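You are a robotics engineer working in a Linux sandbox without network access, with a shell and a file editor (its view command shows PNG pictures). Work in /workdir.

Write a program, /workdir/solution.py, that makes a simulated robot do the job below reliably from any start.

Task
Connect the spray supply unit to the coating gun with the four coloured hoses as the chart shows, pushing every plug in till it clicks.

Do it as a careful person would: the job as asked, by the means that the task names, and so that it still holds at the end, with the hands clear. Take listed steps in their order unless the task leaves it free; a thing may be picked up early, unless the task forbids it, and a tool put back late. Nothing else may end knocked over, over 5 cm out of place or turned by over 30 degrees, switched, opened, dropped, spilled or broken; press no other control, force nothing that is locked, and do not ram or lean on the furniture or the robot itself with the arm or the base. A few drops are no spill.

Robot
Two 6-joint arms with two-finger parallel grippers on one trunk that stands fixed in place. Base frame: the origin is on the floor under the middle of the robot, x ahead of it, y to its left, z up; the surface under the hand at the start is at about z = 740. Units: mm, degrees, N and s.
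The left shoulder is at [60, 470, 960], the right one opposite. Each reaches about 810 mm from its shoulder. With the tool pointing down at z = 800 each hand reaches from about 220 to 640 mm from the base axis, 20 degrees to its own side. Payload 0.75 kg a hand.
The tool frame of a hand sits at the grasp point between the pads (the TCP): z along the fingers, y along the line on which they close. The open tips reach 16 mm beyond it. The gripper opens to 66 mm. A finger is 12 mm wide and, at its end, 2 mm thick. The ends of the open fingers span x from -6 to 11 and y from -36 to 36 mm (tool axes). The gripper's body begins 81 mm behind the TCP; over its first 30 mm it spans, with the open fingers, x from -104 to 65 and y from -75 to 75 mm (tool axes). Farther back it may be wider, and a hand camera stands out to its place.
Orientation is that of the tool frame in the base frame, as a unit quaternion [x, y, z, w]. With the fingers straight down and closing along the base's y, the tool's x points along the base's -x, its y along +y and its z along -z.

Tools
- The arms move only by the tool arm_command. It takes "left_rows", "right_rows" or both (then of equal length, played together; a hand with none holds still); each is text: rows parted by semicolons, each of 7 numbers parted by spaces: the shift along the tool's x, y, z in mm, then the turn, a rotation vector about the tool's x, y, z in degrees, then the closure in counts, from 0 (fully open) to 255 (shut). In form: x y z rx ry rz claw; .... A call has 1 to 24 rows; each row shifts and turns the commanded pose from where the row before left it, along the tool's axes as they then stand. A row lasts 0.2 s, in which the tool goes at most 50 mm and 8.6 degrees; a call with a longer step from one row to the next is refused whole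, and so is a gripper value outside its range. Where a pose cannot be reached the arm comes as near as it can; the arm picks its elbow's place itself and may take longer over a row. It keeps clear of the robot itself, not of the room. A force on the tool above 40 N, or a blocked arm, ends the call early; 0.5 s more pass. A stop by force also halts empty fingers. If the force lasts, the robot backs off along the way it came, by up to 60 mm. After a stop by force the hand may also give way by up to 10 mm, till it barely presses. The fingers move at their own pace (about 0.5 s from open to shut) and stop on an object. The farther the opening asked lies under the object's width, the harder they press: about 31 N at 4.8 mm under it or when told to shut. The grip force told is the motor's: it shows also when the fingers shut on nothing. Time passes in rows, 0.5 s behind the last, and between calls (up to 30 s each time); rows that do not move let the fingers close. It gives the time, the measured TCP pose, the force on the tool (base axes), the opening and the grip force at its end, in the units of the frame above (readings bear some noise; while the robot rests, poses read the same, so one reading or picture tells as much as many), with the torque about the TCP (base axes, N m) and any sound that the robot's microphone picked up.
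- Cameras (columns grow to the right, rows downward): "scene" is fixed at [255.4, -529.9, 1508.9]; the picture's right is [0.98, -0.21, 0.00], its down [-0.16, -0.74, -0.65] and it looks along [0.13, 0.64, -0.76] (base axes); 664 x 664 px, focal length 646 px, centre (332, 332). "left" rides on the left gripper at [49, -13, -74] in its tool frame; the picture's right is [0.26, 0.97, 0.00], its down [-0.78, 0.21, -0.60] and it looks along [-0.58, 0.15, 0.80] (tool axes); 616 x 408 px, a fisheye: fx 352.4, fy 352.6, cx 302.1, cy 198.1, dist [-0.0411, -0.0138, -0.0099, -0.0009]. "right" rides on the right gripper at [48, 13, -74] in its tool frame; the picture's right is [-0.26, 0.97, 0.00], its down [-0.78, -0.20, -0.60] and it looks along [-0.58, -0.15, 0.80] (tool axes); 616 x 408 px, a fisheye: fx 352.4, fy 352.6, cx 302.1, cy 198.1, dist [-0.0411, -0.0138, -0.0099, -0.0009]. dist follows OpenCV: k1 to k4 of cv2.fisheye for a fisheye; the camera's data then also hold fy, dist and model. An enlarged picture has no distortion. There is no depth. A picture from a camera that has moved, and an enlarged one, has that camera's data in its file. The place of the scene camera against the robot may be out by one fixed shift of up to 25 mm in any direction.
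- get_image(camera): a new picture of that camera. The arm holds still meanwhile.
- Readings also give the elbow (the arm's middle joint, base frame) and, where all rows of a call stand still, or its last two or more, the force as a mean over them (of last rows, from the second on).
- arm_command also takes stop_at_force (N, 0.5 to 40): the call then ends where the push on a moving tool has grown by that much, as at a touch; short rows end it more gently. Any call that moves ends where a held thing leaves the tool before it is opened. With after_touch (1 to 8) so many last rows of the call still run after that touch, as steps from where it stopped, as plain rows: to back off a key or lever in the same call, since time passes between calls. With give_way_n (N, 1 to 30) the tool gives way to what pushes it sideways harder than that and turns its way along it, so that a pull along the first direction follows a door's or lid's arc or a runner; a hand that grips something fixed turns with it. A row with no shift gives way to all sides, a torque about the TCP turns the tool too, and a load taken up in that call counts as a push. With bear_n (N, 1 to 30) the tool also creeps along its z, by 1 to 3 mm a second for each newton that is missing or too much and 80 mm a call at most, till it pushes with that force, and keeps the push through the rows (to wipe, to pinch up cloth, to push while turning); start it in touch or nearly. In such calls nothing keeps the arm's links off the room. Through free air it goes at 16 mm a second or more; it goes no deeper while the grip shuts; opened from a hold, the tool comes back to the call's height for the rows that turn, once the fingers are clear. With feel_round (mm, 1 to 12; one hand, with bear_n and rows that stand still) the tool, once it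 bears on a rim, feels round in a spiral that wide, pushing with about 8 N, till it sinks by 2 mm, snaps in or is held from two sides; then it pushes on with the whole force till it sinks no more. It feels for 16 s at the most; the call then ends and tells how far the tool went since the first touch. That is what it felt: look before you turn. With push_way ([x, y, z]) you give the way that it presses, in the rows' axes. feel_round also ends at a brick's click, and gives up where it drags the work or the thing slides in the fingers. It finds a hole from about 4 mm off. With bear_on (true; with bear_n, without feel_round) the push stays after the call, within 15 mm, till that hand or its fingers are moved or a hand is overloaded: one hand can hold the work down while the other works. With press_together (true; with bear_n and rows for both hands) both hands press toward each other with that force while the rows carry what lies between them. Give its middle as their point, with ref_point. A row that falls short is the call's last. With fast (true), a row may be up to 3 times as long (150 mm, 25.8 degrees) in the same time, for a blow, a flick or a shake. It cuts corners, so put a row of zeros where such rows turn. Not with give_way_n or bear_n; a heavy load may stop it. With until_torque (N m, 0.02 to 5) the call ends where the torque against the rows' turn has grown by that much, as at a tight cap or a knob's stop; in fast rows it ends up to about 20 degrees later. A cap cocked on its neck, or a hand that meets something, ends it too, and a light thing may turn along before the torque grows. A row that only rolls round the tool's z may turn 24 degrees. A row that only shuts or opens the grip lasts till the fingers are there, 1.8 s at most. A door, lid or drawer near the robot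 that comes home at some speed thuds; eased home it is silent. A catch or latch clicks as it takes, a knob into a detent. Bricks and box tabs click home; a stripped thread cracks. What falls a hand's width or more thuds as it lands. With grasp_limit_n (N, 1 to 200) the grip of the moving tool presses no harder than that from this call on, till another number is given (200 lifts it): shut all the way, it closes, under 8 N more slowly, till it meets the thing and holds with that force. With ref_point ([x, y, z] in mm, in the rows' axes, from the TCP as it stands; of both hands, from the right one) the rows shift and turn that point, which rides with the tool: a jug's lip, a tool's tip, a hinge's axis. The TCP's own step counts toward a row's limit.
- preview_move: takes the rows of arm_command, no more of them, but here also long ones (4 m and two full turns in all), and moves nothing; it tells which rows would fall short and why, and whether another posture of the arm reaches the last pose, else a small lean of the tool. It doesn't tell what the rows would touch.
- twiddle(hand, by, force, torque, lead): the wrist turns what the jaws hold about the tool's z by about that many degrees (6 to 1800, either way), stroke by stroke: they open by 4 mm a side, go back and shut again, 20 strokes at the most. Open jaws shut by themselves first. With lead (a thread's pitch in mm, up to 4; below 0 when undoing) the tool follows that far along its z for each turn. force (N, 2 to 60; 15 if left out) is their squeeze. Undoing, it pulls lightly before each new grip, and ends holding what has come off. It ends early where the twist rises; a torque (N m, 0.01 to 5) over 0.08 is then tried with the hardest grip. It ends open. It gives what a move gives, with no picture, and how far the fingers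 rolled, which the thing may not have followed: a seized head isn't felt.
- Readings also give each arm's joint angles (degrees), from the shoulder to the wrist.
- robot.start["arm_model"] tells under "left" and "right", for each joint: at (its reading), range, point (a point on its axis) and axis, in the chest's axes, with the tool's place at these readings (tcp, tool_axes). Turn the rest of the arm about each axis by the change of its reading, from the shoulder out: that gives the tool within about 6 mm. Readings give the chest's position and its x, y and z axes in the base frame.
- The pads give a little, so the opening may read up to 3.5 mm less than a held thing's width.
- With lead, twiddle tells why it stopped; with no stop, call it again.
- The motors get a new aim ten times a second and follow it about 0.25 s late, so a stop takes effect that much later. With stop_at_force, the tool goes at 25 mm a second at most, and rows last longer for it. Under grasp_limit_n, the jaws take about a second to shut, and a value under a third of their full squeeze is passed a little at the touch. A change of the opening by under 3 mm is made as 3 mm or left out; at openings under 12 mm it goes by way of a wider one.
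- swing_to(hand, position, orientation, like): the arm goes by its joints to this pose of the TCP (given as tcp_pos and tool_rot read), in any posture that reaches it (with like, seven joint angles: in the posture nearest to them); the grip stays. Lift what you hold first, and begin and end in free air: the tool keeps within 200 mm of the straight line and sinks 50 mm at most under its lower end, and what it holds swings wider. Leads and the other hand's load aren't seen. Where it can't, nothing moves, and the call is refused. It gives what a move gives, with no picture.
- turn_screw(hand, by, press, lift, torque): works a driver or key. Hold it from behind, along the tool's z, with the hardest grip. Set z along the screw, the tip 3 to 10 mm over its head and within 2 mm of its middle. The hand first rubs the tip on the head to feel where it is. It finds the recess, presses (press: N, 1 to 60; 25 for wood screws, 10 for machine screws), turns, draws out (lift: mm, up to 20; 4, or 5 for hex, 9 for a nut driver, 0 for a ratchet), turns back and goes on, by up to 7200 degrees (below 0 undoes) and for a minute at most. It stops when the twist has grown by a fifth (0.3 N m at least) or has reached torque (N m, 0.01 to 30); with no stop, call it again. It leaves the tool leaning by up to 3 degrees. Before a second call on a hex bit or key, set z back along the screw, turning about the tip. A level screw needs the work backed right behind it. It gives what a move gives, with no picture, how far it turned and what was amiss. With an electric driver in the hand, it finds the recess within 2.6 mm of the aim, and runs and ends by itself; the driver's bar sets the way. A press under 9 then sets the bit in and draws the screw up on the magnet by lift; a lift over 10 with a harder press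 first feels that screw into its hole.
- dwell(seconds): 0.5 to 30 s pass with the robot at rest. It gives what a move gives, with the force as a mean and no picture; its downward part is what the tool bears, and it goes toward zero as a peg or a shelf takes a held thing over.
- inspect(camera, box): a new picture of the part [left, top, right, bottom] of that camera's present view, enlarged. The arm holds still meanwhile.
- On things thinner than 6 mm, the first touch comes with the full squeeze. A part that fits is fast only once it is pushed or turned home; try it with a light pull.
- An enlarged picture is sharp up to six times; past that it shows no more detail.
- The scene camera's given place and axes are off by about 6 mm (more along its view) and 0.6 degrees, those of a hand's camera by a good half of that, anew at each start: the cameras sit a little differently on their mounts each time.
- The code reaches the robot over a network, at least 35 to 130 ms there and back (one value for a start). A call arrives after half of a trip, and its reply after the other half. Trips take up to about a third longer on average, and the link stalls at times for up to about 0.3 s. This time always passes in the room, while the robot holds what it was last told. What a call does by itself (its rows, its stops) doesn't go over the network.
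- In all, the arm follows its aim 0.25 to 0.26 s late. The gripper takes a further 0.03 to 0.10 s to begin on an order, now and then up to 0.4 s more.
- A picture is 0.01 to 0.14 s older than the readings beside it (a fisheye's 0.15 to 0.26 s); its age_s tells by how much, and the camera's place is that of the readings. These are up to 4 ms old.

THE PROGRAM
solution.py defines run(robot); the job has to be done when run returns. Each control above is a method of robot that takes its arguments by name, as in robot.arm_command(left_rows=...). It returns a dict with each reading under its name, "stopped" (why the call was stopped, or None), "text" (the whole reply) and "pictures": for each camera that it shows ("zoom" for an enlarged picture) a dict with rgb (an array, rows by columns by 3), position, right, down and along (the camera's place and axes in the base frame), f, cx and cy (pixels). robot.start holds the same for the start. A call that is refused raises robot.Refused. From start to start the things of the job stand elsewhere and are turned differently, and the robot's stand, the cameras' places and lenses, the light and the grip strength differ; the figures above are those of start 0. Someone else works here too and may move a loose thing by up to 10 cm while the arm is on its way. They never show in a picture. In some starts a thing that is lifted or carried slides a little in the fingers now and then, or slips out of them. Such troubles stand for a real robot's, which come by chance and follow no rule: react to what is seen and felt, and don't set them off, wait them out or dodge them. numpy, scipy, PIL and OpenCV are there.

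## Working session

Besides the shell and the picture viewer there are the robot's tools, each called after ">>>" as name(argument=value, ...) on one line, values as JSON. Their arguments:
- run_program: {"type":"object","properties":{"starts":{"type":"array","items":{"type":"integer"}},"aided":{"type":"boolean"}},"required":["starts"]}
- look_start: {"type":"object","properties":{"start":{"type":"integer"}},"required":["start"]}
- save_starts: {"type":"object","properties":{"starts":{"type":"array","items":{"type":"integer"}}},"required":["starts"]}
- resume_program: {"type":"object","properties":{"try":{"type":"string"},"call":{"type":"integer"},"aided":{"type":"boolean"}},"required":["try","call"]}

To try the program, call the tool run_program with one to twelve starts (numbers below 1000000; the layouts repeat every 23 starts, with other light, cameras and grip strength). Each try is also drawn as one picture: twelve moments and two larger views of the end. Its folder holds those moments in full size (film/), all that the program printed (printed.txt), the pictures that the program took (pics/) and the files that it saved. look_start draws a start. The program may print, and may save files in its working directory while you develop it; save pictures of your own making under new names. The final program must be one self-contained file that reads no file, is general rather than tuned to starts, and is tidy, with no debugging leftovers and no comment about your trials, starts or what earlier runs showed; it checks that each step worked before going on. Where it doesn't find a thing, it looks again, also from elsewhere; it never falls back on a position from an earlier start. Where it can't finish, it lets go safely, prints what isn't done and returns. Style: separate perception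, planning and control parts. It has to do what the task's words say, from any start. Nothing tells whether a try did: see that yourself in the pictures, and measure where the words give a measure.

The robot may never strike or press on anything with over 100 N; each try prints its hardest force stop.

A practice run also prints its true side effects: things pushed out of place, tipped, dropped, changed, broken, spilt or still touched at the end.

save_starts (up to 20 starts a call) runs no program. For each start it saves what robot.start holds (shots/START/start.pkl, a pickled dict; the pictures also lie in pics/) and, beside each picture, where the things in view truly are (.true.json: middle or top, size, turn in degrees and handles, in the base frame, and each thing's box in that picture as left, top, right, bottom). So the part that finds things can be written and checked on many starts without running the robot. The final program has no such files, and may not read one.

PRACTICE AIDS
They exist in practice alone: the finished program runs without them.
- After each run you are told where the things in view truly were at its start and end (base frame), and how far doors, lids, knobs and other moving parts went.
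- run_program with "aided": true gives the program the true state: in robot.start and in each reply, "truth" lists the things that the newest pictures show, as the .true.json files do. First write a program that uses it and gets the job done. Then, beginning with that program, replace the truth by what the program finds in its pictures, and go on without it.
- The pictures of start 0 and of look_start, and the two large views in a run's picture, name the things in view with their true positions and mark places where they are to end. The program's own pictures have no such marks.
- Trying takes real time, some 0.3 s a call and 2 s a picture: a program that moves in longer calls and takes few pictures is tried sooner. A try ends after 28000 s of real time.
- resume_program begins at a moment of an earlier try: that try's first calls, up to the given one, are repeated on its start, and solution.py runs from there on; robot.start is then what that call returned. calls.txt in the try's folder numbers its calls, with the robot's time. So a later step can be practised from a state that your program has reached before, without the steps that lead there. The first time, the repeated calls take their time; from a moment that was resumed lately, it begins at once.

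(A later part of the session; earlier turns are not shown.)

```bash
cd /workdir; sed -n 231,460p parts/20_plan.py; cat parts/30_arm.py
```

```text
    itertools.product((0, 15, -15, 180), either_way(0, 15), either_way(0, 20, 30, 38), (-31,), (15,)),
    itertools.product(either_way(0, 15), (30, 42), either_way(0, 15), (0, -7), (26,)))]


def grasp_costs(grasps, plug, obstacles, boxes):
    """The hand's pose for each grasp, and a cost that grows with the risk of missing or of touching something."""
    level = lying(plug.p, plug.heading)
    hands = level @ stacked([backed(grasp.hand, grasp.rise) for grasp in grasps])
    costs = np.array([grasp.risk for grasp in grasps])
    openings = np.array([grasp.opening for grasp in grasps])
    for opening in set(openings):
        some = openings == opening
        chosen = Pose(hands.p[some], hands.R[some])
        room = clearance(chosen, opening, boxes)
        costs[some] += 0.25 * np.clip(7 - room, 0, None) ** 2
        local = np.einsum('gpi,gij->gpj', obstacles - chosen.p[:, None], chosen.R)
        local[..., 1] = np.abs(local[..., 1])
        normals, offsets = (np.delete(part, 1, 0) for part in finger_planes(opening, 1, 1.0))
        costs[some] += 0.5 * (offsets - local @ normals.T).min(-1, initial=3).clip(0).sum(1)
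    return hands, costs


def slide_free(plug, grasp, obstacles):
    """The shift along its axis that takes a plug from under a hose that lies across it, before it is lifted."""
    level = lying(plug.p, plug.heading)
    along, across, _ = level.local(obstacles).T
    for slide, low, high in ((-35, grasp.along + 8, 45), (45, grasp.along - 40, grasp.along + 8)):
        sides = np.sign(across[(low < along) & (along < high) & (np.abs(np.abs(across) - 15) < 7)])
        if min((sides > 0).sum(), (sides < 0).sum()) > 5:
            return slide * level.R[:, 0]
    return np.zeros(3)


def plugging_pose(grip, socket, roll, short=0.0, lean=(0, 0)):
    """The hand's pose that holds the plug in the socket, or so much short of it; grip is the hand in the plug's frame.

    A plug jams when it is a few degrees askew. Its tip is raised a little, since the push will lower it;
    lean raises it further and turns it to the left.
    """
    axes = turn([0, -2 - lean[0], lean[1]])
    return Pose(socket - short * X_AXIS, axes) @ Pose(-SEAT * X_AXIS, turn([roll, 0, 0])) @ grip


def best_roll(chain, grip, socket, boxes):
    """The roll about the plug's axis that suits the arm best for plugging, and its cost."""
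    upright = -chain.angles(grip)[2]
    leans = np.arange(-40, 41, 5.0)
    hands = stacked([plugging_pose(grip, socket, upright + lean) for lean in leans])
    tight = np.clip(5 - clearance(hands, 24, boxes), 0, None)
    costs = 0.0015 * leans ** 2 + 1.3 * chain.strain(hands) + 0.25 * tight ** 2
    return upright + leans[costs.argmin()], costs.min()


@dataclass(frozen=True, eq=False)
class Plan:
    side: str
    grasp: Grasp
    hand: Pose
    cost: float
    plugs_in: bool


def cheapest(chain, grasps, hands, costs, plugs_in):
    costs = costs + chain.strain(hands)
    return [Plan(chain.side, grasps[k], Pose(hands.p[k], hands.R[k]), costs[k], plugs_in)
            for k in np.argsort(costs)[:150] if costs[k] < 80]


def plugging_plans(chain, plug, obstacles, socket, boxes):
    """Grasps with which this arm might take the plug and push it into the socket."""
    grasps = PLUGGING_GRASPS
    if abs(plug.tilt) > 10:
        grasps = grasps + [replace(grasp, pitch=grasp.pitch + plug.tilt) for grasp in grasps]
    hands, costs = grasp_costs(grasps, plug, obstacles, boxes)
    plugging = {}
    for k, grasp in enumerate(grasps):
        key = grasp.pitch, grasp.along
        if key not in plugging:
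            held = replace(grasp, skew=0, pitch=grasp.pitch - plug.tilt, roll=0)
            plugging[key] = (best_roll(chain, held.hand, socket, boxes)[1] + 0.06 * abs(held.pitch - 22)
                             + 2 * max(held.pitch - 42, 0) + 0.15 * abs(held.along + 3))
        costs[k] += plugging[key]
    return cheapest(chain, grasps, hands, costs, True)


def shifting_plans(chain, plug, obstacles, boxes):
    """Grasps with which this arm might move the plug to a better place."""
    hands, costs = grasp_costs(SHIFTING_GRASPS, plug, obstacles, boxes)
    costs += [0.05 * abs(grasp.pitch) + 0.1 * abs(grasp.along) * (not grasp.on_hose) for grasp in SHIFTING_GRASPS]
    return cheapest(chain, SHIFTING_GRASPS, hands, costs, False)


@dataclass(eq=False)
class Link:
    """One end of a hose, and the socket that it belongs in."""
    colour: str
    unit: str
    index: int
    socket: np.ndarray
    place: np.ndarray  # where its plug was last seen, or is first looked for
    other: 'Link' = None
    under: set = field(default_factory=set)  # the links whose hoses lie across this end's way
    pinned_by: set = field(default_factory=set)  # those whose hoses lie on its plug
    plug: Pose = None
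    done: bool = False
    lost: bool = False  # whether its plug was sought on the table in vain
    pressed: bool = False  # whether its plug has had a second push
    tries: int = 0
    shifts: int = 0
    handicaps: dict = field(default_factory=lambda: {'left': 0.0, 'right': 0.0})

    def __str__(self):
        return f'{self.colour} hose to socket {self.index + 1} of the {self.unit} unit'

    @property
    def outward(self):
        return OUTWARD[self.unit]

    @property
    def in_socket(self):
        return self.plug is not None and np.linalg.norm(self.plug.p - seated(self.socket).p) < 17

    @property
    def aloft(self):
        return self.plug is not None and self.plug.p[2] > TABLE + 35 and not self.in_socket

    @property
    def exposed(self):
        """Whether the plug lies so far out that it may be pushed off the table, or too close to the robot."""
        return self.place[0] < max(self.socket[0] - 190, 262)

    @property
    def rest(self):
        """Where the plug comes to lie when the other end of its hose is plugged in first."""
        return np.array([self.place[0], self.other.socket[1] + self.outward * HOSE_REACH, TABLE + HEX_RADIUS])

    def beyond(self, places):
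        """How far outward of the socket the places lie."""
        return self.outward * (places[..., 1] - self.socket[1])

    def drag_other(self):
        """Notes that this end has been moved, and the other one with it."""
        if not self.other.done:
            y = self.place[1] - self.outward * (HOSE_LENGTH + 2 * PLUG_HALF)
            place = self.other.place * [1, 0, 1] + y * Y_AXIS
            self.other.plug, self.other.place = None, self.other.rest if self.done else place

    def cramped(self, place):
        """Whether a plug at the place lies close against the unit's face."""
        middle = self.socket[1] + (self.index - 1.5) * SOCKET_PITCH
        return int(place[0] > self.socket[0] - 35 and abs(place[1] - middle) < UNIT_HALF_WIDTH + PLUG_HALF)

    def covers(self, place):
        """Whether the hose, once plugged in, hangs over the place. Near the socket it is most in the way."""
        angles = np.radians(np.arange(0, 91, 10))
        bow = self.socket[:2] - np.c_[36 + 165 * np.sin(angles), self.outward * 130 * (1 - np.cos(angles))]
        return (np.linalg.norm(bow - place[:2], axis=1) < np.interp(angles, [0.2, 0.6], [45, 25])).any()


def urgency(link):
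    """Hoses near the table's edge go first, before others can sweep them off it, and are finished at once."""
    return 300 - link.place[0] if link.other.done else -min(link.place[0], link.other.place[0])


def burials(link, plugged):
    """How many plugs have to be taken from under the plugged links' hoses, if a hose goes on with this end."""
    places = [link.place] if link.other.done else [link.place, link.other.rest]
    return sum(any(each.covers(place) for each in plugged if each.colour != link.colour) for place in places)


def trapped(links, plugged):
    """The colours of the hoses that have a buried plug, whichever end they go on with."""
    ends = [link for link in links if link not in plugged]
    return {link.colour for link in ends} - {link.colour for link in ends if not burials(link, plugged)}


def awkwardness(link):
    """A cost for beginning a hose with this end. The other end is better pulled than pushed, and left in the open."""
    far = link.other
    pushed = far.beyond(far.rest) - far.beyond(far.place)
    return ((80 if far.exposed else 0.5 * max(pushed, 0)) + 0.15 * max(-pushed, 0) + 0.3 * link.place[0]
            + 60 * (link.cramped(link.place) + far.cramped(far.rest)))


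def lateness(link, links):
    """The link with the least lateness goes next. An end that is lifted from under a loose hose would drag it."""
    plugged = [each for each in links if each.done]
    cost = -max(urgency(each) for each in links if not each.done and (each is link or link in each.under))
    cost += 1000 * any(not each.done for each in link.under) + 150 * max(link.tries - link.shifts - 1, 0)
    cost += 3500 * any(not each.done for each in link.pinned_by)
    cost += 500 * (not link.other.done and burials(link, plugged) > burials(link.other, plugged))
    cost += 1500 * len(trapped(links, [*plugged, link]) - trapped(links, plugged) - {link.colour})
    return cost + 0.01 * awkwardness(link)


def plan_spot(chains, carrier, link, grasp, least, view, boxes):
    """A clear place that the carrier reaches with the link's plug, and from which an arm can plug it in; or None.

    The place lies well away from the table's edge, and if possible at least so far beyond the socket.
    """
    plug, socket = link.plug, link.socket
    heading = link.outward * np.clip((link.outward * plug.heading + 90) % 360 - 90, 55, 90)
    places = grid(socket[0] - np.arange(70, 170, 15), plug.p[1] + np.arange(-220, 221, 20), [TABLE + HEX_RADIUS])
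    points = places[:, None] + grid(np.arange(-30, 31, 4), np.arange(-24, 25, 4), [-3]) @ turn([0, 0, heading]).T
    covered = np.max([sample(image, view.project(points)) for image in view.colours.values()], axis=0)
    beyond = link.beyond(places)
    costs = (60 * np.where(view.shows(points), covered, 0.12).mean(1) + 0.015 * np.linalg.norm(places - plug.p, axis=1)
             + 0.1 * np.clip(beyond - max(link.beyond(plug.p), least + 40), 0, None)
             + 0.05 * np.clip(least - beyond, 0, None) + 0.06 * np.clip(socket[0] - 130 - places[:, 0], 0, None)
             + link.other.done * 0.3 * np.clip(np.linalg.norm(places - link.other.socket, axis=1) - 440, 0, None))
    spots = [lying(place, heading) for place in places]
    hands, next_hands = (stacked([spot @ hand for spot in spots]) for hand in (grasp.upright, USUAL_GRASP.hand))
    costs += carrier.strain(hands) + 100 * (clearance(hands, grasp.opening, boxes) < 10)
    pluggers = [chain for chain in chains if best_roll(chain, USUAL_GRASP.hand, socket, [])[1] < 50]
    costs += np.min([chain.strain(next_hands) for chain in pluggers or chains], axis=0).clip(0, 20)
    costs += 0.3 * np.clip(15 - clearance(next_hands, USUAL_GRASP.opening, boxes), 0, None)
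    for k in np.argsort(costs)[:80]:
        hand = spots[k] @ grasp.upright
        if costs[k] < 100 and carrier.reaches(hand) and carrier.reaches(backed(hand, 70)):
            return spots[k]
    return None


# ======================================================================================================
# Control
# ======================================================================================================

class Setback(Exception):
    """A step did not work out."""


def pose_in(reply, side):
    return Pose(np.array(reply[f'{side}_tcp_pos'], float), Rotation.from_quat(reply[f'{side}_tool_rot']).as_matrix())


def camera_in(picture):
    axes = np.transpose([picture['right'], picture['down'], picture['along']])
    return Pose(np.array(picture['position'], float), Rotation.from_matrix(axes).as_matrix())


class Lags:
    """How far each joint trails its command: by a sag, and by friction against the way it last went."""

    def __init__(self):
        self.values = np.array([[0, -0.45, 0.05, 0, 0, 0], [0.22, 1.15, 0.5, 0.22, 0.22, 0.2]]).T
        self.doubts = np.tile(np.diag([0.3, 0.15]) ** 2, (6, 1, 1))

    def expected(self, ways):
        return self.values[:, 0] + ways * self.values[:, 1]

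    def learn(self, seen, ways, travel):
        """A Kalman filter for each joint."""
        self.doubts += np.diag([0.02, 0.008]) ** 2 * (1 + travel / 3)
        for k in np.flatnonzero(ways):
            slope = np.array([1, ways[k]])
            gain = self.doubts[k] @ slope / (slope @ self.doubts[k] @ slope + 0.1 ** 2)
            self.values[k] += gain * np.clip(seen[k] - slope @ self.values[k], -1, 1)
            self.doubts[k] -= np.outer(gain, slope @ self.doubts[k])
        self.values[:, 1] = self.values[:, 1].clip(0.05)


class Arm:
    """One arm with its gripper and camera. Poses are the true ones, as far as the bench knows them."""
    STIFFNESS = np.array([2.8, 2.8, 2.8, 1.5, 2.4, 2.8])  # of the joints, in N m per degree
    LONGEST_TURN = 15.0  # of a joint, in one row

    def __init__(self, robot, side, bench):
        self.robot, self.side, self.bench = robot, side, bench
        self.lags = Lags()
        self.sounds = []
        self.take_in(robot.start)
        self.command, self.asked_opening = self.read, FULL_OPENING
        self.given_mount = self.mount = self.read.inverse() @ camera_in(robot.start['pictures'][side])
        self.cast = colour_cast(View(robot.start['pictures'][side], self.read, self.mount, self.opening))

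    @property
    def chain(self):
        return self.bench.chains[self.side]

    @property
    def pose(self):
        return self.chain.forward(self.joints)[0]

    def command_for(self, joints):
        return self.chain.given.forward(joints)[0]

    def call(self, control, **arguments):
        try:
            return getattr(self.robot, control)(**arguments)
        except self.robot.Refused as refusal:
            raise Setback(f'the robot refused a call: {refusal}') from refusal

    def take_in(self, reply):
        self.read = pose_in(reply, self.side)
        self.joints = self.chain.given.solve(self.read, np.array(reply[f'{self.side}_joint angles'])[Chain.MOVING])[0]
        self.opening = reply[f'{self.side}_opening']
        self.force = np.array(reply[f'{self.side}_force'])
        self.stopped = reply['stopped']
        self.sounds += re.findall(r'heard: (.*)', reply['text'])

    def view_of(self, picture):
        joints = self.chain.given.solve(camera_in(picture) @ self.given_mount.inverse(), self.joints)[0]
        return View(picture, self.chain.forward(joints)[0], self.mount, self.opening, joints, self.cast)

    def look(self, points=None):
        """A new picture; with points, an enlarged one of the part that holds them."""
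        if points is None:
            return self.view_of(self.call('get_image', camera=self.side)['pictures'][self.side])
        whole = View(self.robot.start['pictures'][self.side], self.pose, self.mount, self.opening)
        pixels = whole.project(points)
        half = np.clip(np.ptp(pixels, axis=0).max() / 2 + 4, 52, whole.size.min() / 2 - 1)
        middle = np.clip((pixels.min(0) + pixels.max(0)) / 2, half, whole.size - half)
        box = [int(value) for value in (*(middle - half), *(middle + half))]
        return self.view_of(self.call('inspect', camera=self.side, box=box)['pictures']['zoom'])

    def rows(self, start, commands, longest=45.0, widest=8.3):
        claw = round(255 * (1 - self.asked_opening / FULL_OPENING))
        rows = []
        for before, command in zip([start, *commands], commands):
            step = before.inverse() @ command
            count = int(max(np.linalg.norm(step.p) / longest, np.linalg.norm(turn_of(step.R)) / widest)) + 1
            part = turn_of(step.R) / count
            rows += [' '.join(f'{value:.3f}' for value in (*step.p @ turn(k * part) / count, *part)) + f' {claw}'
                     for k in range(count)]
        return rows

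    def send(self, commands):
        """Commands these poses, a row each, and holds the last for one more. Returns whether all rows ran."""
        rows, self.command = self.rows(self.command, [*commands, commands[-1]]), commands[-1]
        for first in range(0, len(rows), 24):
            reply = self.call('arm_command', **{f'{self.side}_rows': ';'.join(rows[first:first + 24])})
            self.take_in(reply)
            if self.stopped or 'out of reach' in reply['text']:
                self.command = self.read
                return False
        return True

    def course(self, stops, stride):
        """The commands that take the hand through these poses: each joint is led by as much as it is going to trail.

        Also returns each joint's last angle, and how far it goes since it last turns back.
        """
        stops, joints = [self.pose, *stops], self.joints
        runs, commands = np.zeros(6), []
        for pose in (pose for a, b in zip(stops, stops[1:]) for pose in self.chain.between(a, b, stride)):
            last, (joints, _) = joints, self.chain.solve(pose, joints)
            step = joints - last
            runs = np.where(step * runs >= 0, runs + step, np.where(np.abs(step) > 0.04, step, runs))
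            lead = self.lags.expected(np.sign(runs) * (np.abs(runs) > 0.04))
            between = np.linspace(last, joints, int(np.abs(step).max() / self.LONGEST_TURN) + 2)[1:]
            commands += [self.command_for(each + lead) for each in between]
        return commands, joints, runs

    def can_go(self, *stops):
        """Whether the robot would let the hand get to the last of these poses."""
        commands = self.course(stops, 60.0)[0]
        rows = self.rows(self.command, commands[::-(len(commands) // 20 + 1)][::-1], 500, 90)
        reply = self.call('preview_move', **{f'{self.side}_rows': ';'.join(rows)})
        return not re.search(rf'row {len(rows)}\b', reply['text'])

    def move(self, *stops, stride=30.0):
        before = self.joints
        commands, joints, runs = self.course(stops, stride)
        complete = self.send(commands)
        if self.stopped:
            raise Setback(f'the {self.side} arm was stopped: {self.stopped}')
        ways = np.sign(runs) * (np.abs(runs) > 0.04)
        seen = self.chain.given.solve(self.command, joints)[0] - self.joints
        if not complete or np.abs(seen - self.lags.expected(ways)).max() > 2.5:
            self.relax()
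            if np.linalg.norm(self.pose.p - stops[-1].p) > 25:
                raise Setback(f'the {self.side} arm did not get to its place')
            return
        moved, direct = self.joints - before, np.abs(joints - before - runs) < 0.01
        went = np.where(direct & (np.abs(moved) > 0.06), np.sign(moved), ways * (direct | (np.abs(runs) > 0.5)))
        self.lags.learn(seen, went, np.abs(moved).sum())

    def reach(self, pose, within, point=np.zeros(3)):
        """Goes slowly to the pose, and corrects till the point (in the tool frame) is that near its place."""
        for _ in range(4):
            self.move(pose, stride=10.0)
            miss = np.linalg.norm(self.pose.place(point) - pose.place(point))
            if miss < within:
                return
        if miss > within + 3:
            raise Setback(f'the {self.side} arm did not get to its place')

    def push(self, pose, point, force):
        """Aims at the pose, pushes the point (in the tool frame) ahead with the force for a moment, and eases off."""
        joints = self.chain.solve(pose, self.joints)[0]
        slopes = self.chain.forward(joints)[1]
        ways = np.clip(3000 * np.linalg.pinv(slopes)[:, 0], -1, 1) * np.sign(force)
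        levers = slopes[0] + np.cross(slopes[3:].T, pose.R @ point)[:, 0] / Chain.HAND_LENGTH
        pressing = self.command_for(joints + self.lags.expected(ways) + levers / 1000 * force / self.STIFFNESS)
        self.send([pressing] * 4 + [self.command_for(joints + self.lags.expected(0))])

    def travel(self, goal, boxes):
        self.move(*route(self.chain, self.pose, goal, max(self.opening, self.asked_opening), boxes))

    def grip(self, opening):
        self.asked_opening = opening
        self.send([self.command] * 2)

    def relax(self):
        """Takes the push off the joints."""
        self.send([self.command_for(self.joints + self.lags.expected(0))])
        self.anchor()

    def anchor(self):
        """Gives the robot the present command as an absolute pose, since a hard contact may have changed its own."""
        with suppress(self.robot.Refused):
            self.take_in(self.robot.swing_to(hand=self.side, position=self.command.p.tolist(),
                                             orientation=Rotation.from_matrix(self.command.R).as_quat().tolist(),
                                             like=np.insert(self.joints, 2, 0).tolist()))

    def heard(self, sound):
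        return any(sound in each for each in self.sounds)
```

```bash
cd /workdir; sed -n 1,300p parts/40_job.py
```

```text
class Job:
    """The steps of the job, from finding the units to checking the plugs."""
    MOST_TRIES = 10
    # The force in N and the lean (see plugging_pose) of each push, till the plug clicks.
    PUSHES = ((17, (0, 0)), (20, (0, 0)), (20, (2, 0)), (20, (0, 2)), (20, (0, -2)), (20, (-2, 0)), (24, (0, 0)))
    LAST_PUSHES = ((12, (0, 0)), (16, (2, 0)))  # the catch takes a little before the plug is right home

    def __init__(self, robot):
        self.robot = robot
        self.bench = Bench(robot.start)
        self.arms = {side: Arm(robot, side, self.bench) for side in ('left', 'right')}
        self.parked = set()
        self.links = []

    # ----- The room that the arms share

    def boxes(self):
        return self.bench.boxes() + [plug_box(link.socket) for link in self.links if link.done]

    def park(self, arm):
        if arm.side not in self.parked:
            arm.travel(Pose(np.array([270, 500 * arm.chain.outward, 990.0]), tool_axes(0, 0)), self.boxes())
            self.parked.add(arm.side)

    def use(self, side):
        """The arm on this side, with the other one out of its way."""
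        self.park(self.arms['left' if side == 'right' else 'right'])
        self.parked.discard(side)
        return self.arms[side]

    def look_at(self, side, target, distance, ways):
        """A picture of the target, from the first of these ways that the arm reaches; or None."""
        hand = viewpoint(self.arms[side].chain, self.arms[side].mount, target, distance, ways, self.boxes())
        if hand is None:
            return None
        try:
            arm = self.use(side)
            arm.asked_opening = FULL_OPENING
            arm.travel(hand, self.boxes())
        except Setback as setback:
            print(f'On the way to a picture, {setback}')
            return None
        return arm.look()

    def overlook(self, target, distance, pitch):
        """A picture of the target from the front, by the handier arm if it can take one; or None."""
        sides = sorted(self.arms, key=lambda side: (np.linalg.norm(self.arms[side].chain.shoulder - target)
                                                    + 120 * (side in self.parked)))
        views = (self.look_at(side, target, distance, inward(self.arms[side].chain, pitch)) for side in sides)
        return next(filter(None, views), None)

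    # ----- Finding things

    def find_unit(self, side, unit):
        """Finds the unit's sockets from above and from the front, which also shows how the hand truly lies."""
        arm = self.arms[side]
        views = [arm.view_of(self.robot.start['pictures'][side])]
        arm.mount = measure_mount(views)
        row = socket_row(arm.view_of(views[0].picture), unit)
        first = np.array([480, 230 if unit == 'supply' else 0, SOCKET_Z])
        targets = [first + shift * Y_AXIS for shift in (0, 110, -110, 220, -220, 55, -55, 165, -165, 0)]
        for target in targets:
            view = self.look_at(side, row.mean(0) if len(row) else target, 340, inward(arm.chain, 0))
            if view is not None:
                views.append(view)
                arm.mount = measure_mount(views)
                view = arm.view_of(view.picture)
            seen, row = len(row), [] if view is None else socket_row(view, unit)
            if len(row) == 4:
                self.bench.add_rings(side, view, unit, range(4), sharpened(view, row, unit))
                return self.calibrate(side, unit)
            if len(row) < seen:
                row = []
        raise Setback(f'the sockets of the {unit} unit were not found')

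    def calibrate(self, side, unit):
        """Sights the unit's sockets from several ways, which shows how the arm's joints truly stand."""
        for distance, pitch, yaws in ((215, 25, (0, 15, 30)), (240, 10, (60, 45, 30)), (240, 10, (-55, -40, -25, -10))):
            ways = inward(self.arms[side].chain, pitch, yaws)
            view = self.look_at(side, self.bench.socket(unit, 1.5), distance, ways)
            if view is not None:
                indices, rings = known_rings(view, self.bench.socket(unit, np.arange(4)))
                if len(rings) > 1:
                    self.bench.add_rings(side, view, unit, indices, sharpened(view, rings, unit))

    def read_labels(self, side, unit):
        """Pictures of the labels above the unit's sockets."""
        arm, labels = self.arms[side], {}
        areas = np.array([label_points(self.bench.socket(unit, index), unit) for index in range(4)])
        for aside in (15, 60, -60, 110, -110):
            target = self.bench.socket(unit, 1.5) + [0, aside * arm.chain.outward, 20]
            if self.look_at(side, target, 310, inward(arm.chain, 20)):
                view = arm.look(areas.reshape(-1, 3))
                for index, area in enumerate(areas):
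                    if view.shows(area).mean() > 0.98:
                        labels.setdefault(index, printed(view, area))
            if len(labels) == len(areas):
                return [labels[index] for index in sorted(labels)]
        raise Setback(f'the labels of the {unit} unit could not be read')

    def read_chart(self, side, unit):
        """For each hose colour, the index of its socket on the unit."""
        labels = self.read_labels(side, unit)
        around = target = self.bench.socket(unit, 1.5) + [215, 0, 110]
        other = 'left' if side == 'right' else 'right'
        for hand, distance, aside in ((side, 400, 0), (side, 400, 0), (other, 400, 0), (side, 460, 50),
                                      (side, 340, -50), (other, 460, -50), (other, 340, 50)):
            view = self.look_at(hand, target + aside * Y_AXIS, distance, inward(self.arms[hand].chain, 12))
            fields = chart_fields(view, unit, around) if view else {}
            if fields:
                points = np.reshape(list(fields.values()), (-1, 3))
                target = points.mean(0)
            if len(fields) == len(VIVID) and (column := read_column(self.arms[hand].look(points), fields, labels)):
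                return column
        raise Setback(f'the chart could not be read for the {unit} unit')

    def may_lie_at(self, view, colour, places):
        """Which of these places lie over the working area, and do not show the colour's plug that is home."""
        middle = min(x for x, _ in self.bench.middles.values()) - 120
        home = [plug_box(link.socket) for link in self.links if link.colour == colour and link.done]
        return (np.abs(places[:, 0] - middle) < 190) & view.shows(view.at_height(view.project(places), TABLE), home)

    def note_plugs(self, view, links):
        """Gives each plug in the view to the open link of its colour that expects one nearest to it."""
        for colour in {link.colour for link in links}:
            ends = [link for link in self.links if link.colour == colour and not link.done]
            found = find_plugs(view, colour, self.boxes(), partial(self.may_lie_at, view, colour),
                               any(end.lost for end in ends))
            for end in ends:
                found += find_in_socket(view, colour, end.socket, self.boxes()) if end.tries else []
            for plug, _ in sorted(found, key=lambda each: each[1]):
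                link = min(ends, key=lambda end: np.linalg.norm(end.place - plug.p))
                if link in links:
                    link.plug = plug
        for link in links:
            link.place = link.place if link.plug is None else link.plug.p

    def table_targets(self, beyond):
        """Places along the table in front of the units, up to so far beyond the middles of their rows of sockets."""
        (face, left), (_, right) = self.bench.middles['supply'], self.bench.middles['gun']
        return [np.array([face - 110, y, TABLE]) for y in np.arange(right - beyond, left + beyond, 115)]

    def overview(self):
        """Looks along the hoses, for their plugs and for which hose lies across which."""
        for target in self.table_targets(175):
            view = self.overlook(target, 330, -18)
            if view is not None:
                self.note_plugs(view, [link for link in self.links if link.plug is None])
                for upper, lower, y in crossings(view, target, self.boxes()):
                    for link, top in itertools.product(self.links, repeat=2):
                        if ((top.colour, link.colour) == (upper, lower) and top.unit == link.unit
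                                and link.beyond(y * Y_AXIS) > -60):
                            link.under.add(top)

    def survey(self, links):
        """Looks over the table till the plugs of these links are found, the likeliest places first."""
        for pitch, beyond in ((-18, 275), (0, 335)):
            targets = self.table_targets(beyond)
            while targets and (missing := [link for link in links if link.plug is None]):
                gaps = [min(abs(link.place[1] - y) for link in missing) for _, y, _ in targets]
                view = self.overlook(targets.pop(np.argmin(gaps)), 330, pitch)
                if view is not None:
                    self.note_plugs(view, missing)

    # ----- Taking a plug

    def plan(self, link, obstacles, only_shift):
        """How to take the link's plug: to plug it in, or else to lay it in a better place."""
        boxes, plans = self.boxes(), []
        for arm in self.arms.values():
            plans += [] if only_shift else plugging_plans(arm.chain, link.plug, obstacles, link.socket, boxes)
            plans += shifting_plans(arm.chain, link.plug, obstacles, boxes)
        variety = np.random.default_rng(link.tries).uniform(0, 2 * (link.tries - link.shifts - 1), len(plans))
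        detour = 9 + 6 * link.shifts
        costs = {plan: plan.cost + extra + 2 * (plan.side in self.parked) + (0 if plan.plugs_in else detour)
                 for plan, extra in zip(plans, variety)}
        while costs:
            plan = min(costs, key=lambda each: costs[each] + link.handicaps[each.side])
            del costs[plan]
            arm, above = self.arms[plan.side], backed(plan.hand, 70)
            if arm.chain.reaches(plan.hand) and arm.chain.reaches(above):
                if plan.side in self.parked or arm.can_go(above, backed(plan.hand, -4)):
                    return plan
                link.handicaps[plan.side] += 1.5
        raise Setback('there is no way to take the plug')

    def examine(self, link, plan):
        """Measures the link's plug from above, with the hand that is to take it. Returns the picture."""
        view = self.look_at(plan.side, link.plug.p, 195, downward(self.arms[plan.side].chain.angles(plan.hand)[0]))
        if view is None:
            link.handicaps[plan.side] += 10
            raise Setback('the plug cannot be seen from close by')
        link.plug = None
        self.note_plugs(view, [link])
        if link.plug is None:
            raise Setback('the plug is no longer where it was seen')
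        close_up = self.arms[plan.side].look(round_plug(link.plug, 20))
        self.measure(close_up, link, [3, 3, 1.5, 6, 5])
        for top in set(self.open_links()) - link.pinned_by - {link}:
            if top.unit == link.unit and lies_on(close_up, top.colour, link.plug):
                link.pinned_by.add(top)
                raise Setback(f'the {top.colour} hose lies on the plug and has to go first')
        return view

    def measure(self, view, link, spread):
        """Sharpens what is known of the plug's pose, if its outline is clear."""
        plug, support, match = fit_loose_plug(view, link.colour, link.plug, spread, self.bench.boxes(), link.aloft)
        if support > 0.45 and match > 0.3:
            link.plug, link.place = plug, plug.p
        elif best_match(view, link.colour, link.plug, [1.5, 1.5, 1, 2, 2, 0.1])[1] < 0.35:
            link.plug = None
            raise Setback('the plug is not where it was expected')

    def take_hold(self, arm, link, grasp):
        """Shuts the fingers on the plug. Returns the hand's pose in the plug's frame."""
        def hand():
            return lying(link.plug.p, link.plug.heading) @ grasp.hand

        arm.asked_opening = grasp.opening
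        arm.move(*route(arm.chain, arm.pose, backed(hand(), 70), grasp.opening + 10, self.boxes()), backed(hand(), 36))
        self.measure(arm.look(round_plug(link.plug, 20)), link, [3, 3, 2.5, 2.5, 3])
        arm.reach(backed(hand(), 18), 2.0)
        arm.reach(backed(hand(), grasp.rise), 2.2)
        if grasp.rise > 0.8:
            arm.grip(grasp.width + 1)
            arm.move(hand())
        grip = replace(grasp, skew=0, pitch=grasp.pitch - link.plug.tilt, roll=0).hand
        link.plug = None
        arm.grip(0)
        self.check_hold(arm, grasp.on_hose)
        return grip

    def pick(self, arm, link, grasp, slide):
        """Takes the plug, slides it free and lifts it. Returns the hand's pose in the plug's frame."""
        stuck = link.in_socket
        grip = self.take_hold(arm, link, grasp)
        if stuck:
            self.pull_out(arm, grip)
        else:
            free = arm.pose.shifted(slide + 8 * Z_AXIS)
            if slide.any() and clearance(stacked([free]), grasp.width, self.boxes()) > 4 and arm.chain.reaches(free):
                arm.move(arm.pose.shifted(8 * Z_AXIS), free, stride=10.0)
            arm.move(backed(arm.pose, 55))
            arm.anchor()
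        self.check_hold(arm, grasp.on_hose)
        return grip

    @staticmethod
    def check_hold(arm, on_hose=False):
        low, high = (2.5, 9) if on_hose else (12, 19.5)
        if not low < arm.opening < high:
            raise Setback(f'the fingers are {arm.opening:.0f} mm apart, so they do not hold the plug')

    def held(self, view, link, grip):
        """The hand's pose in the frame of the plug that it holds, as the view shows it."""
        fits = []
        for pitch in (0, 15, -15, 30, -30):
            prior = (view.hand @ grip.inverse()).varied([0, 0, 0, 0, pitch, 0])
            fits.append(fit_plug(view, link.colour, prior, [4, 0.7, 3, 3, 8]))
            if fits[-1][1] > 0.56:
                break
        plug, support, _ = max(fits, key=lambda fit: fit[1] + 0.2 * fit[2])
        if support < 0.42:
            raise Setback('the plug has moved too far in the fingers')
        axis = plug.R[:, 0]
        side = unit_vector(np.cross(axis, view.hand.R[:, 2]))
        return Pose(plug.p, np.c_[axis, side, np.cross(axis, side)]).inverse() @ view.hand

    def put_down(self, arm, link, spot, grasp):
        hand = backed(spot @ grasp.upright, 4)
        arm.travel(backed(hand, 30), self.boxes())
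        arm.reach(hand, 3.0)
        link.place = spot.p
        self.let_go(arm, grasp.opening)

    def let_go(self, arm, opening):
        arm.grip(opening)
        arm.move(backed(arm.pose, 70))
        arm.anchor()

    # ----- Plugging in

    def sight(self, arm, link, socket, grip, within):
        """A picture of the held plug before its socket, the hold on the plug, and a test for what the plug hides."""
        self.check_hold(arm)
        around = socket + grid([0], [-1, 1], [-1, 1]) * (within + 13)
        view = arm.look(np.vstack([around, round_plug(arm.pose @ grip.inverse(), 5)]))
        grip = self.held(view, link, grip)
        return view, grip, behind_plug(view, view.hand @ grip.inverse())

    def find_socket(self, arm, link, grip, roll):
        """Carries the plug to its socket. Returns the socket's place and the hold on the plug, from one picture."""
        expected = link.socket
        below = 0.7 * max(arm.chain.angles(grip)[1] - 24, 0)  # the flatter the fingers lie, the more the plug hides
        middle = abs(arm.mount.p[1]) - 6  # the camera looks between the fingers from one side
        for aside in (middle, middle + 9, middle - 10):
            arm.travel(plugging_pose(grip, expected - [0, aside * arm.chain.outward, below], roll, 45), self.boxes())
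            view, grip, hidden = self.sight(arm, link, expected, grip, 16)
```

```bash
cd /workdir; sed -n 301,520p parts/40_job.py; cat parts/90_dev.py
```

```text
            for guess in find_rings(view, expected, (26, 26), hidden):
                socket, support = fit_ring(view, guess, RING_RADIUS[link.unit], [6, 6, 6], hidden)
                if support > 0.3 and np.abs(guess - expected).max() <= 16:
                    return socket, grip
        raise Setback('the socket was not seen')

    def choose_roll(self, arm, link, grip):
        roll, cost = best_roll(arm.chain, grip, link.socket, self.boxes())
        if cost > 26 or grip.local(np.zeros(3))[2] > TIP_Z + 1.5 or arm.chain.angles(grip)[1] > 50:
            raise Setback('the plug lies badly in the fingers')
        return roll

    def plug_in(self, arm, link, grip):
        grip = self.held(arm.look(round_plug(arm.pose @ grip.inverse(), 8)), link, grip)
        roll = self.choose_roll(arm, link, grip)
        socket, grip = self.find_socket(arm, link, grip, roll)
        for _ in range(3):
            arm.move(plugging_pose(grip, socket, roll, 28), stride=10.0)
            view, grip, hidden = self.sight(arm, link, socket, grip, 6)
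            self.choose_roll(arm, link, grip)
            ring, support = max((fit_ring(view, socket + shift, RING_RADIUS[link.unit], [3, 6, 6], hidden)
                                 for shift in grid([0], [0, -2, 2], [0, -2, 2])), key=lambda fit: fit[1])
            socket = ring if support > 0.35 else socket
            if self.push_home(arm, grip, socket, roll):
                link.done, link.place = True, link.socket
                return self.let_go(arm, 26)
            self.check_hold(arm)
            self.pull_out(arm, grip)
            arm.move(plugging_pose(grip, socket, roll, 45))
            arm.anchor()
        raise Setback('the plug did not click in')

    def push_home(self, arm, grip, socket, roll):
        """Sets the plug's tip into the socket and pushes, wiggling it if need be. Returns whether it clicked."""
        plug, socket = grip.local(np.zeros(3)), socket + 0.8 * Z_AXIS  # the hand sinks as it goes in

        def short():
            return socket[0] - SEAT - arm.pose.place(plug)[0]

        for stops in ((15,), (38, 15), (38, 15)):  # a new run-up lets the joints settle anew
            arm.move(*(plugging_pose(grip, socket, roll, by) for by in stops), stride=5.0)
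            if np.linalg.norm((arm.pose.place(plug) - socket)[1:]) < 2.2:
                break
        arm.move(plugging_pose(grip, socket, roll, 6.5), stride=3.0)
        arm.sounds.clear()
        if short() > 10:
            arm.push(plugging_pose(grip, socket, roll, 5), plug, 6)
        for force, lean in self.PUSHES:
            if arm.heard('snap') or not -1 < short() < 10:
                break
            arm.push(plugging_pose(grip, socket, roll, 2, lean), plug, force)
        for force, lean in self.LAST_PUSHES:
            if arm.heard('snap') and short() > 1.5:
                arm.push(plugging_pose(grip, socket, roll, 0, lean), plug, force)
        return arm.heard('snap')

    def press_again(self, arm, link, grasp):
        """Pushes in a plug that stands out of its socket. The last check shows whether it has gone home."""
        link.pressed = True
        plug = self.take_hold(arm, link, grasp).local(np.zeros(3))
        home = arm.pose.shifted(3 * X_AXIS)
        for force in (14, 20):
            arm.push(home, plug, force)
        link.done, link.place = True, link.socket
        self.let_go(arm, grasp.opening)

    @staticmethod
    def pull_out(arm, grip):
        """Draws the held plug straight out of the socket."""
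        out = arm.pose.shifted(-20 * X_AXIS)
        for force in (2, 10, 18, 26):
            arm.push(out, grip.local(np.zeros(3)), -force)
            if arm.pose.p[0] < out.p[0] + 10:
                return
        raise Setback('the plug sticks in the socket')

    # ----- The whole job

    def prepare(self, link, only_shift):
        """Finds the link's plug, and settles on a plan with the hand that has looked at it last.

        Returns the plan, that hand's picture and what lies round the plug.
        """
        self.survey([link])
        if link.plug is None:
            link.lost = True
            raise Setback('the plug was not found')
        plan = self.plan(link, np.zeros((0, 3)), only_shift)
        for _ in range(3):
            side, view = plan.side, self.examine(link, plan)
            obstacles = clutter(view, link.colour, link.plug, self.boxes())
            plan = self.plan(link, obstacles, only_shift)
            if plan.side == side:
                return plan, view, obstacles
        raise Setback('neither hand can take the plug')

    def connect(self, link, only_shift):
        """Takes the link's plug, and plugs it in or lays it in a better place.

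        With only_shift, that is where it can rest while the other end of its hose is plugged in.
        """
        plan, view, obstacles = self.prepare(link, only_shift)
        arm = self.arms[plan.side]
        least = max(link.beyond(link.rest), link.beyond(link.place)) - 20 if only_shift else 60
        if not plan.plugs_in:
            link.shifts += 1
            table = link.socket * [1, 1, 0] + [-110, link.outward * max(least, link.beyond(link.place)), TABLE]
            view = self.look_at(plan.side, table, 330, inward(arm.chain, -18)) or view
        spot = plan_spot(self.bench.chains.values(), arm.chain, link, plan.grasp, least, view, self.boxes())
        if spot is None and not plan.plugs_in:
            link.handicaps[plan.side] += 3
            raise Setback('there is no better place for the plug')
        spot = spot or lying([*link.place[:2], TABLE + HEX_RADIUS], link.plug.heading)
        try:
            if link.in_socket and plan.plugs_in and not link.pressed:
                return self.press_again(arm, link, plan.grasp)
            grip = self.pick(arm, link, plan.grasp, slide_free(link.plug, plan.grasp, obstacles))
            if plan.plugs_in:
                self.plug_in(arm, link, grip)
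            else:
                self.put_down(arm, link, spot, plan.grasp)
                link.plug = spot
        except Setback:
            self.recover(arm, link, spot, plan.grasp)
            raise
        finally:
            link.drag_other()

    def recover(self, arm, link, spot, grasp):
        """Lays down what the hand holds, and takes the hand up."""
        if arm.asked_opening == 0 and arm.opening > 2 and arm.pose.p[2] > TABLE + 35:
            with suppress(Setback):
                arm.move(arm.pose.shifted(-np.clip(arm.pose.p[0] - link.socket[0] + 50, 0, 40) * X_AXIS))
                return self.put_down(arm, link, spot, grasp)
        if not link.done:
            link.place = np.array([*arm.pose.p[:2], TABLE])
        self.let_go(arm, grasp.opening)

    def lay_out(self, columns):
        """Makes the links from the chart's columns, which give for each unit and colour the index of a socket."""
        for colour in columns['supply']:
            ends = [Link(colour, unit, column[colour], self.bench.socket(unit, column[colour]),
                         self.bench.socket(unit, 1.5) + [-110, 130 * OUTWARD[unit], -50])
                    for unit, column in columns.items()]
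            ends[0].other, ends[1].other = ends[::-1]
            self.links += ends

    def open_links(self):
        return [link for link in self.links if not link.done and link.tries < self.MOST_TRIES]

    def connect_all(self):
        while links := self.open_links():
            self.survey([link for link in links if link.other.done and not link.lost])
            link = min(links, key=lambda each: lateness(each, self.links))
            only_shift = link.other in links and link.other.exposed and link.other.tries < 3
            link = link.other if only_shift else link
            link.tries += 1
            try:
                self.connect(link, only_shift)
                if link.done and link.other.done:
                    for each in self.open_links():
                        each.plug = None
                    self.survey(self.open_links())
            except Setback as setback:
                print(f'{link}: {setback}')

    def check(self, unit):
        """Looks whether the unit's plugs are still home. One that two pictures show standing out is open again."""
        plugged = [link for link in self.links if link.done and link.unit == unit]
        doubts = dict.fromkeys(plugged, 0)
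        for pitch, aside in ((0, 0), (10, 50), (10, -50), (-10, 0)):
            view = doubts and self.overlook(self.bench.socket(unit, 1.5) + [-SEAT, aside, 0], 270, pitch)
            if view:
                arm = next(arm for side, arm in self.arms.items() if side not in self.parked)
                gaps = {link: stand_out(arm.look(round_plug(seated(link.socket), 14)), link.colour, link.socket,
                                        self.bench.boxes()) for link in plugged}
                usual = np.median([gap for gap in gaps.values() if np.isfinite(gap)] or [0])
                excess = {link: gaps[link] - usual - (2.7 if link.pressed else 1.5) for link in doubts}
                doubts = {link: count + (excess[link] > 0) for link, count in doubts.items()
                          if excess[link] > 0 or np.isnan(excess[link])}
        for link in (link for link, count in doubts.items() if count >= 2):
            print(f'{link}: the plug is no longer home')
            link.done, link.plug = False, None

    def work(self):
        columns = {}
        for side, unit in (('left', 'supply'), ('right', 'gun')):
            self.find_unit(side, unit)
            columns[unit] = self.read_chart(side, unit)
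        self.lay_out(columns)
        self.overview()
        self.survey(self.links)
        while self.open_links():
            self.connect_all()
            for unit in columns:
                self.check(unit)


def run(robot):
    job = Job(robot)
    try:
        job.work()
    except Setback as setback:
        print(f'Given up: {setback}')
    for arm in job.arms.values():
        with suppress(Setback):
            job.park(arm)
    for link in job.links:
        if not link.done:
            print(f'Not done: {link}')


# ---- development hooks
import pickle, time, traceback, os
np.set_printoptions(suppress=True, precision=1, linewidth=200)
_log = open('log.txt', 'w', buffering=1)
_S = dict(n=0, truth=None, t=0, calls=0)
def LOG(*a): print('%5.1f #%d' % (_S['t'], _S['calls']), *a, file=_log)
def _dots(im, uv, col=(255, 0, 255), r=1.2):
    for u in np.reshape(uv, (-1, 2)):
        if np.abs(u).max() < 5000: cv2.circle(im, (int(round(u[0] * 16)), int(round(u[1] * 16))), int(r * 16), col, -1, cv2.LINE_AA, 4)
    return im
def _im(v):
    if '_dbg' not in v.picture:
        v.picture['_dbg'] = v.picture['rgb'][..., ::-1].copy()
    return v.picture['_dbg']
def _save(v): cv2.imwrite('v%03d.jpg' % v.picture.get('_n', 0), _im(v)[::-1, ::-1])
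def _tr(v, colour, p):
    t = v.picture.get('_truth')
    if isinstance(t, dict): t = t.get('things', t)
    c = [o for o in t or [] if o['name'] == colour + ' hose plug']
    if not c: return ''
    o = min(c, key=lambda o: np.linalg.norm(np.array(o['centre']) - p))
    return 'TRUE %s yaw %s tilt %s ERR %s' % (o['centre'], o['yaw'] + 90, o['tilt'], p - o['centre'])
def _wrap(owner, name, after=None, before=None):
    get = owner.__getitem__ if isinstance(owner, dict) else lambda n: getattr(owner, n)
    f = get(name)
    def g(*a, **k):
        if before: before(*a, **k)
        r = f(*a, **k)
        if after: after(r, *a, **k)
        return r
    if isinstance(owner, dict): owner[name] = g
    else: setattr(owner, name, g)
def _plug(r, v, colour, prior, *a):
    p, su, ma = r; loc = v.hand.inverse() @ p
    LOG('  fit_plug v%d' % v.picture.get('_n', 0), colour, p.p, 'head %.1f tilt %.1f' % (p.heading, np.degrees(np.arcsin(p.R[2, 0]))), 'moved', p.p - prior.p, 'inhand', loc.p, 'pitch %.1f sup %.2f match %.2f' % (np.degrees(np.arcsin(loc.R[2, 0])), su, ma), _tr(v, colour, p.p))
    _dots(_im(v), v.project(p.place(plug_outline(v, p)[:, :3]))); _save(v)
def _plugs(r, v, colour, *a):
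    for p, m in r:
        LOG('  found v%d' % v.picture.get('_n', 0), colour, p.p, 'head %.0f match %.2f' % (p.heading, m), _tr(v, colour, p.p))
        _dots(_im(v), v.project(p.place(np.array([[x, 0, 0.] for x in (0, 10, 20, 25, 30)]))), (0, 255, 255))
    _save(v)
def _ring(r, v, guess, radius, spread, *a):
    if spread[0] == 6: LOG('  fit_ring v%d' % v.picture.get('_n', 0), r[0], 'guess', guess, 'sup %.2f' % r[1])
    v.picture['_sup'] = max(v.picture.get('_sup', 0), r[1]); _S['sup'] = v.picture['_sup']
    if spread[0] < 6 and r[1] < v.picture['_sup']: return
    _dots(_im(v), v.project(arc(r[0], radius, Y_AXIS, Z_AXIS, np.arange(0, 360, 15))[:, :3]), (255, 0, 0)); _save(v)
def _rings(r, v, *a):
    _dots(_im(v), v.project(r), (0, 255, 0), 2); _save(v)
def _clut(r, v, *a):
    _dots(_im(v), v.project(r), (0, 128, 255), .6); _save(v)
_G = globals()
_wrap(_G, 'fit_plug', _plug); _wrap(_G, 'find_plugs', _plugs); _wrap(_G, 'fit_ring', _ring); _wrap(_G, 'find_rings', _rings); _wrap(_G, 'clutter', _clut)
_wrap(_G, 'socket_row', lambda r, v, u: LOG('  row', u, np.reshape(r, (-1, 3))[:, :2].ravel()))
_wrap(_G, 'measure_mount', lambda r, v: LOG('  mount', r.p))
_wrap(_G, 'find_in_socket', _plugs); _wrap(_G, 'stand_out', lambda r, v, c, s, *a: LOG('  stand_out', c, '%.1f' % r))
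_wrap(_G, 'likeness', lambda r, *a: _S.setdefault('lk', []).append(round(float(r), 2))); _wrap(_G, 'read_column', lambda r, *a: LOG('  column', r and {k: int(v) for k, v in r.items()}, _S.pop('lk')))
_wrap(_G, 'chart_fields', lambda r, *a: LOG('  fields', [(c, p.mean((0, 1))) for c, p in r.items()]))
_wrap(_G, 'plan_spot', lambda r, *a: LOG('  spot', r and (r.p, r.heading)))
_wrap(Bench, 'add_rings', lambda r, b, *a: LOG('  bench', b.middles, a[0], a[3], 'off', b.chains[a[0]].given.rest - b.chains[a[0]].rest, (b.chains[a[0]].given.tool.inverse() @ b.chains[a[0]].tool).p))
def _mv(r, arm, *stops, **k):
    g = stops[-1]
    LOG(' ', arm.side[0], 'move', g.p, arm.chain.angles(g), 'err', arm.pose.p - g.p, turn_of(arm.pose.R @ g.R.T), 'F', arm.force, 'open', arm.opening)
_wrap(Arm, 'move', _mv)
def _push(r, arm, g, pt, f):
    q = arm.chain.solve(g, arm.joints)[0]; h = _S.get('home') or g
    LOG(' ', arm.side[0], 'push', f, 'off', arm.pose.p - h.p, turn_of(arm.pose.R @ h.R.T), 'dq', np.round(10 * (arm.joints - q)), 'F', arm.force, arm.sounds, arm.stopped or '')
_wrap(Arm, 'push', _push)
_wrap(Arm, 'can_go', lambda r, arm, *s: r or LOG('  CANNOT GO', arm.side, s[-1].p, arm.chain.angles(s[-1]), _S['text'][:230]))
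_raw = open('raw.txt', 'w', buffering=1)
def _take(r, arm, reply):
    if not hasattr(arm, 'command'): return
    c = arm.chain.given.solve(arm.command, arm.joints)[0]; sl = arm.chain.forward(arm.joints)[1]
    arm.tau = sl.T @ np.r_[arm.force / 1000, np.array(reply[arm.side + '_moment']) / Chain.HAND_LENGTH]
    arm.dq = c - arm.joints
    _raw.write(' '.join([str(_S['calls']), '01'[arm.side == 'right'], '01'[bool(arm.stopped)]] + ['%.3f' % x for x in (*arm.joints, *arm.dq, *arm.tau, *arm.force)]) + '\n')
_wrap(Arm, 'take_in', _take)
_wrap(Arm, 'grip', lambda r, arm, o: LOG(' ', arm.side[0], 'grip', o, arm.opening))
_wrap(Arm, 'relax', lambda r, arm: LOG(' ', arm.side[0], 'relax', arm.pose.p, arm.force))
def _look(v, arm, *a):
    v.picture['_cast'] = v.cast
    pickle.dump(({k: x for k, x in v.picture.items() if k not in ('_dbg', 'rgb')}, v.hand.p, v.hand.R, v.mount.p, v.mount.R, v.opening, arm.side, {k: m for k, m in arm.bench.middles.items()}), open('v%03d.pkl' % v.picture['_n'], 'wb'))
    cv2.imwrite('r%03d.png' % v.picture['_n'], v.picture['rgb'][..., ::-1]); _save(v)
_wrap(Arm, 'look', _look)
_wrap(Job, 'plan', lambda r, j, l, o, *a: LOG('  plan', r.side, r.grasp, 'cost %.1f' % r.cost, r.plugs_in, len(o)))
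_wrap(Job, 'connect', before=lambda j, l, s: LOG('CONNECT', l, l.tries, 'PRESHIFT' * bool(s)))
_wrap(_G, 'crossings', lambda r, *a: LOG('  crossings', r))
_wrap(_G, 'slide_free', lambda r, *a: r.any() and LOG('  SLIDE', r))
_wrap(Arm, 'anchor', before=lambda arm: _S.update(before=arm.read.p), after=lambda r, arm: np.linalg.norm(arm.read.p - _S['before']) > 2 and LOG('  anchor moved', arm.read.p - _S['before']))
_wrap(Job, 'push_home', before=lambda j, arm, grip, socket, roll: _S.update(home=plugging_pose(grip, socket, roll)) or LOG('  PUSH socket', socket, 'sup %.2f' % _S.get('sup', 0), 'vs bench', socket - min((l.socket for l in j.links), key=lambda s: np.linalg.norm(s - socket)), 'roll %.0f' % roll, 'grip', grip.p, arm.chain.angles(grip)))
_print = print
class _Cut(BaseException): pass
def print(*a, **k):
    _print(*a, **k)
    if 'file' not in k:
        LOG('PRINT', *a); _S['prints'] = _S.get('prints', 0) + 1
def _enc(o):
    if isinstance(o, _Robot): return ('@robot',)
    if isinstance(o, Bench) and _S.get('inb'): return ('@bench',)
    if isinstance(o, View): return None
    if isinstance(o, Chain): return ('@chain', o.side, o.rest, o.tool.p, o.tool.R)
    if type(o).__name__ in _G and type(o) is _G[type(o).__name__] and type(o).__module__ == Pose.__module__:
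        return ('@obj', type(o).__name__, {k: _enc(v) for k, v in o.__dict__.items() if k not in ('sightings', 'other', 'under', 'pinned_by')})
    if isinstance(o, dict): return {k: _enc(v) for k, v in o.items()}
    if isinstance(o, list): return [_enc(v) for v in o]
    return o
def _dec(o, robot):
    if isinstance(o, tuple) and o and isinstance(o[0], str):
        if o[0] == '@robot': return robot
        if o[0] == '@chain':
            c = Chain(robot.start, o[1]).corrected(np.zeros(12)); c.rest = o[2]; c.tool = Pose(o[3], o[4]); return c
        if o[0] == '@obj':
            x = object.__new__(_G[o[1]]); x.__dict__.update({k: _dec(v, robot) for k, v in o[2].items()}); return x
    if isinstance(o, dict): return {k: _dec(v, robot) for k, v in o.items()}
    if isinstance(o, list): return [_dec(v, robot) for v in o]
    return o
def _dump(name):
    def f(job, *a):
        pickle.dump((name, _enc(job), _enc(list(a)), dict(_S, truth=None, home=None)), open('s%03d.pkl' % _S['calls'], 'wb'))
    return f
for _n in ('connect', 'push_home'): _wrap(Job, _n, before=_dump(_n))
def _load(robot, folder, call):
    name, job, args, S = pickle.load(open(f'/workdir/runs/{folder}/s{call:03d}.pkl', 'rb'))
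    robot.start = pickle.load(open(f'/workdir/runs/{folder}/start.pkl', 'rb'))
    _S.update(calls=S['calls'], t=S['t'])
    job = _dec(job, robot); args = _dec(args, robot); job.bench.sightings = []
    for arm in job.arms.values(): arm.bench = job.bench
    for a, b in zip(job.links[::2], job.links[1::2]): a.other, b.other, a.under, b.under, a.pinned_by, b.pinned_by = b, a, set(), set(), set(), set()
    return job, [job.arms[a.side] if isinstance(a, Arm) else next(l for l in job.links if str(l) == str(a)) if isinstance(a, Link) else a for a in args]
class _Robot:
    def __init__(s, r): s._r = r; s.start = r.start; s.Refused = r.Refused
    def __getattr__(s, name):
        def f(**k):
            if _S.get('prints', 0) >= MAXPRINT or time.time() - _S['t0'] > MAXTIME: raise _Cut()
            t = time.time()
            r = getattr(s._r, name)(**k); _S['calls'] += 1; _S['t'] = r.get('t', _S['t'])
            _T[name] = _T.get(name, np.zeros(2)) + [1, time.time() - t]
            for p in (r.get('pictures') or {}).values():
                p['_n'] = _S['calls']; p['_truth'] = r.get('truth')
            _S['text'] = r['text']; h = re.findall(r'heard: .*', r['text'])
            h += re.findall(r'out of reach.*', r['text']) if name == 'arm_command' else []
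            if h or r.get('stopped'): LOG('   ', h, r.get('stopped'))
            return r
        return f
_run = run; _T = {}
MAXPRINT, MAXTIME = 12, 2600
def run(robot):
    _S['t0'] = time.time(); robot = _Robot(robot)
    try:
        if 'experiment' in _G: experiment(robot)
        else: _run(robot)
    except _Cut: _print('CUT')
    except Exception: _print(traceback.format_exc())
    if 'arm_model' in robot.start: pickle.dump({k: v for k, v in robot.start.items()}, open('start.pkl', 'wb'))
    _print('real %.0f s from %s, sim %.0f s, %d calls' % (time.time() - _S['t0'], time.strftime('%H:%M:%S', time.gmtime(_S['t0'])), _S['t'], _S['calls']), _T)
```

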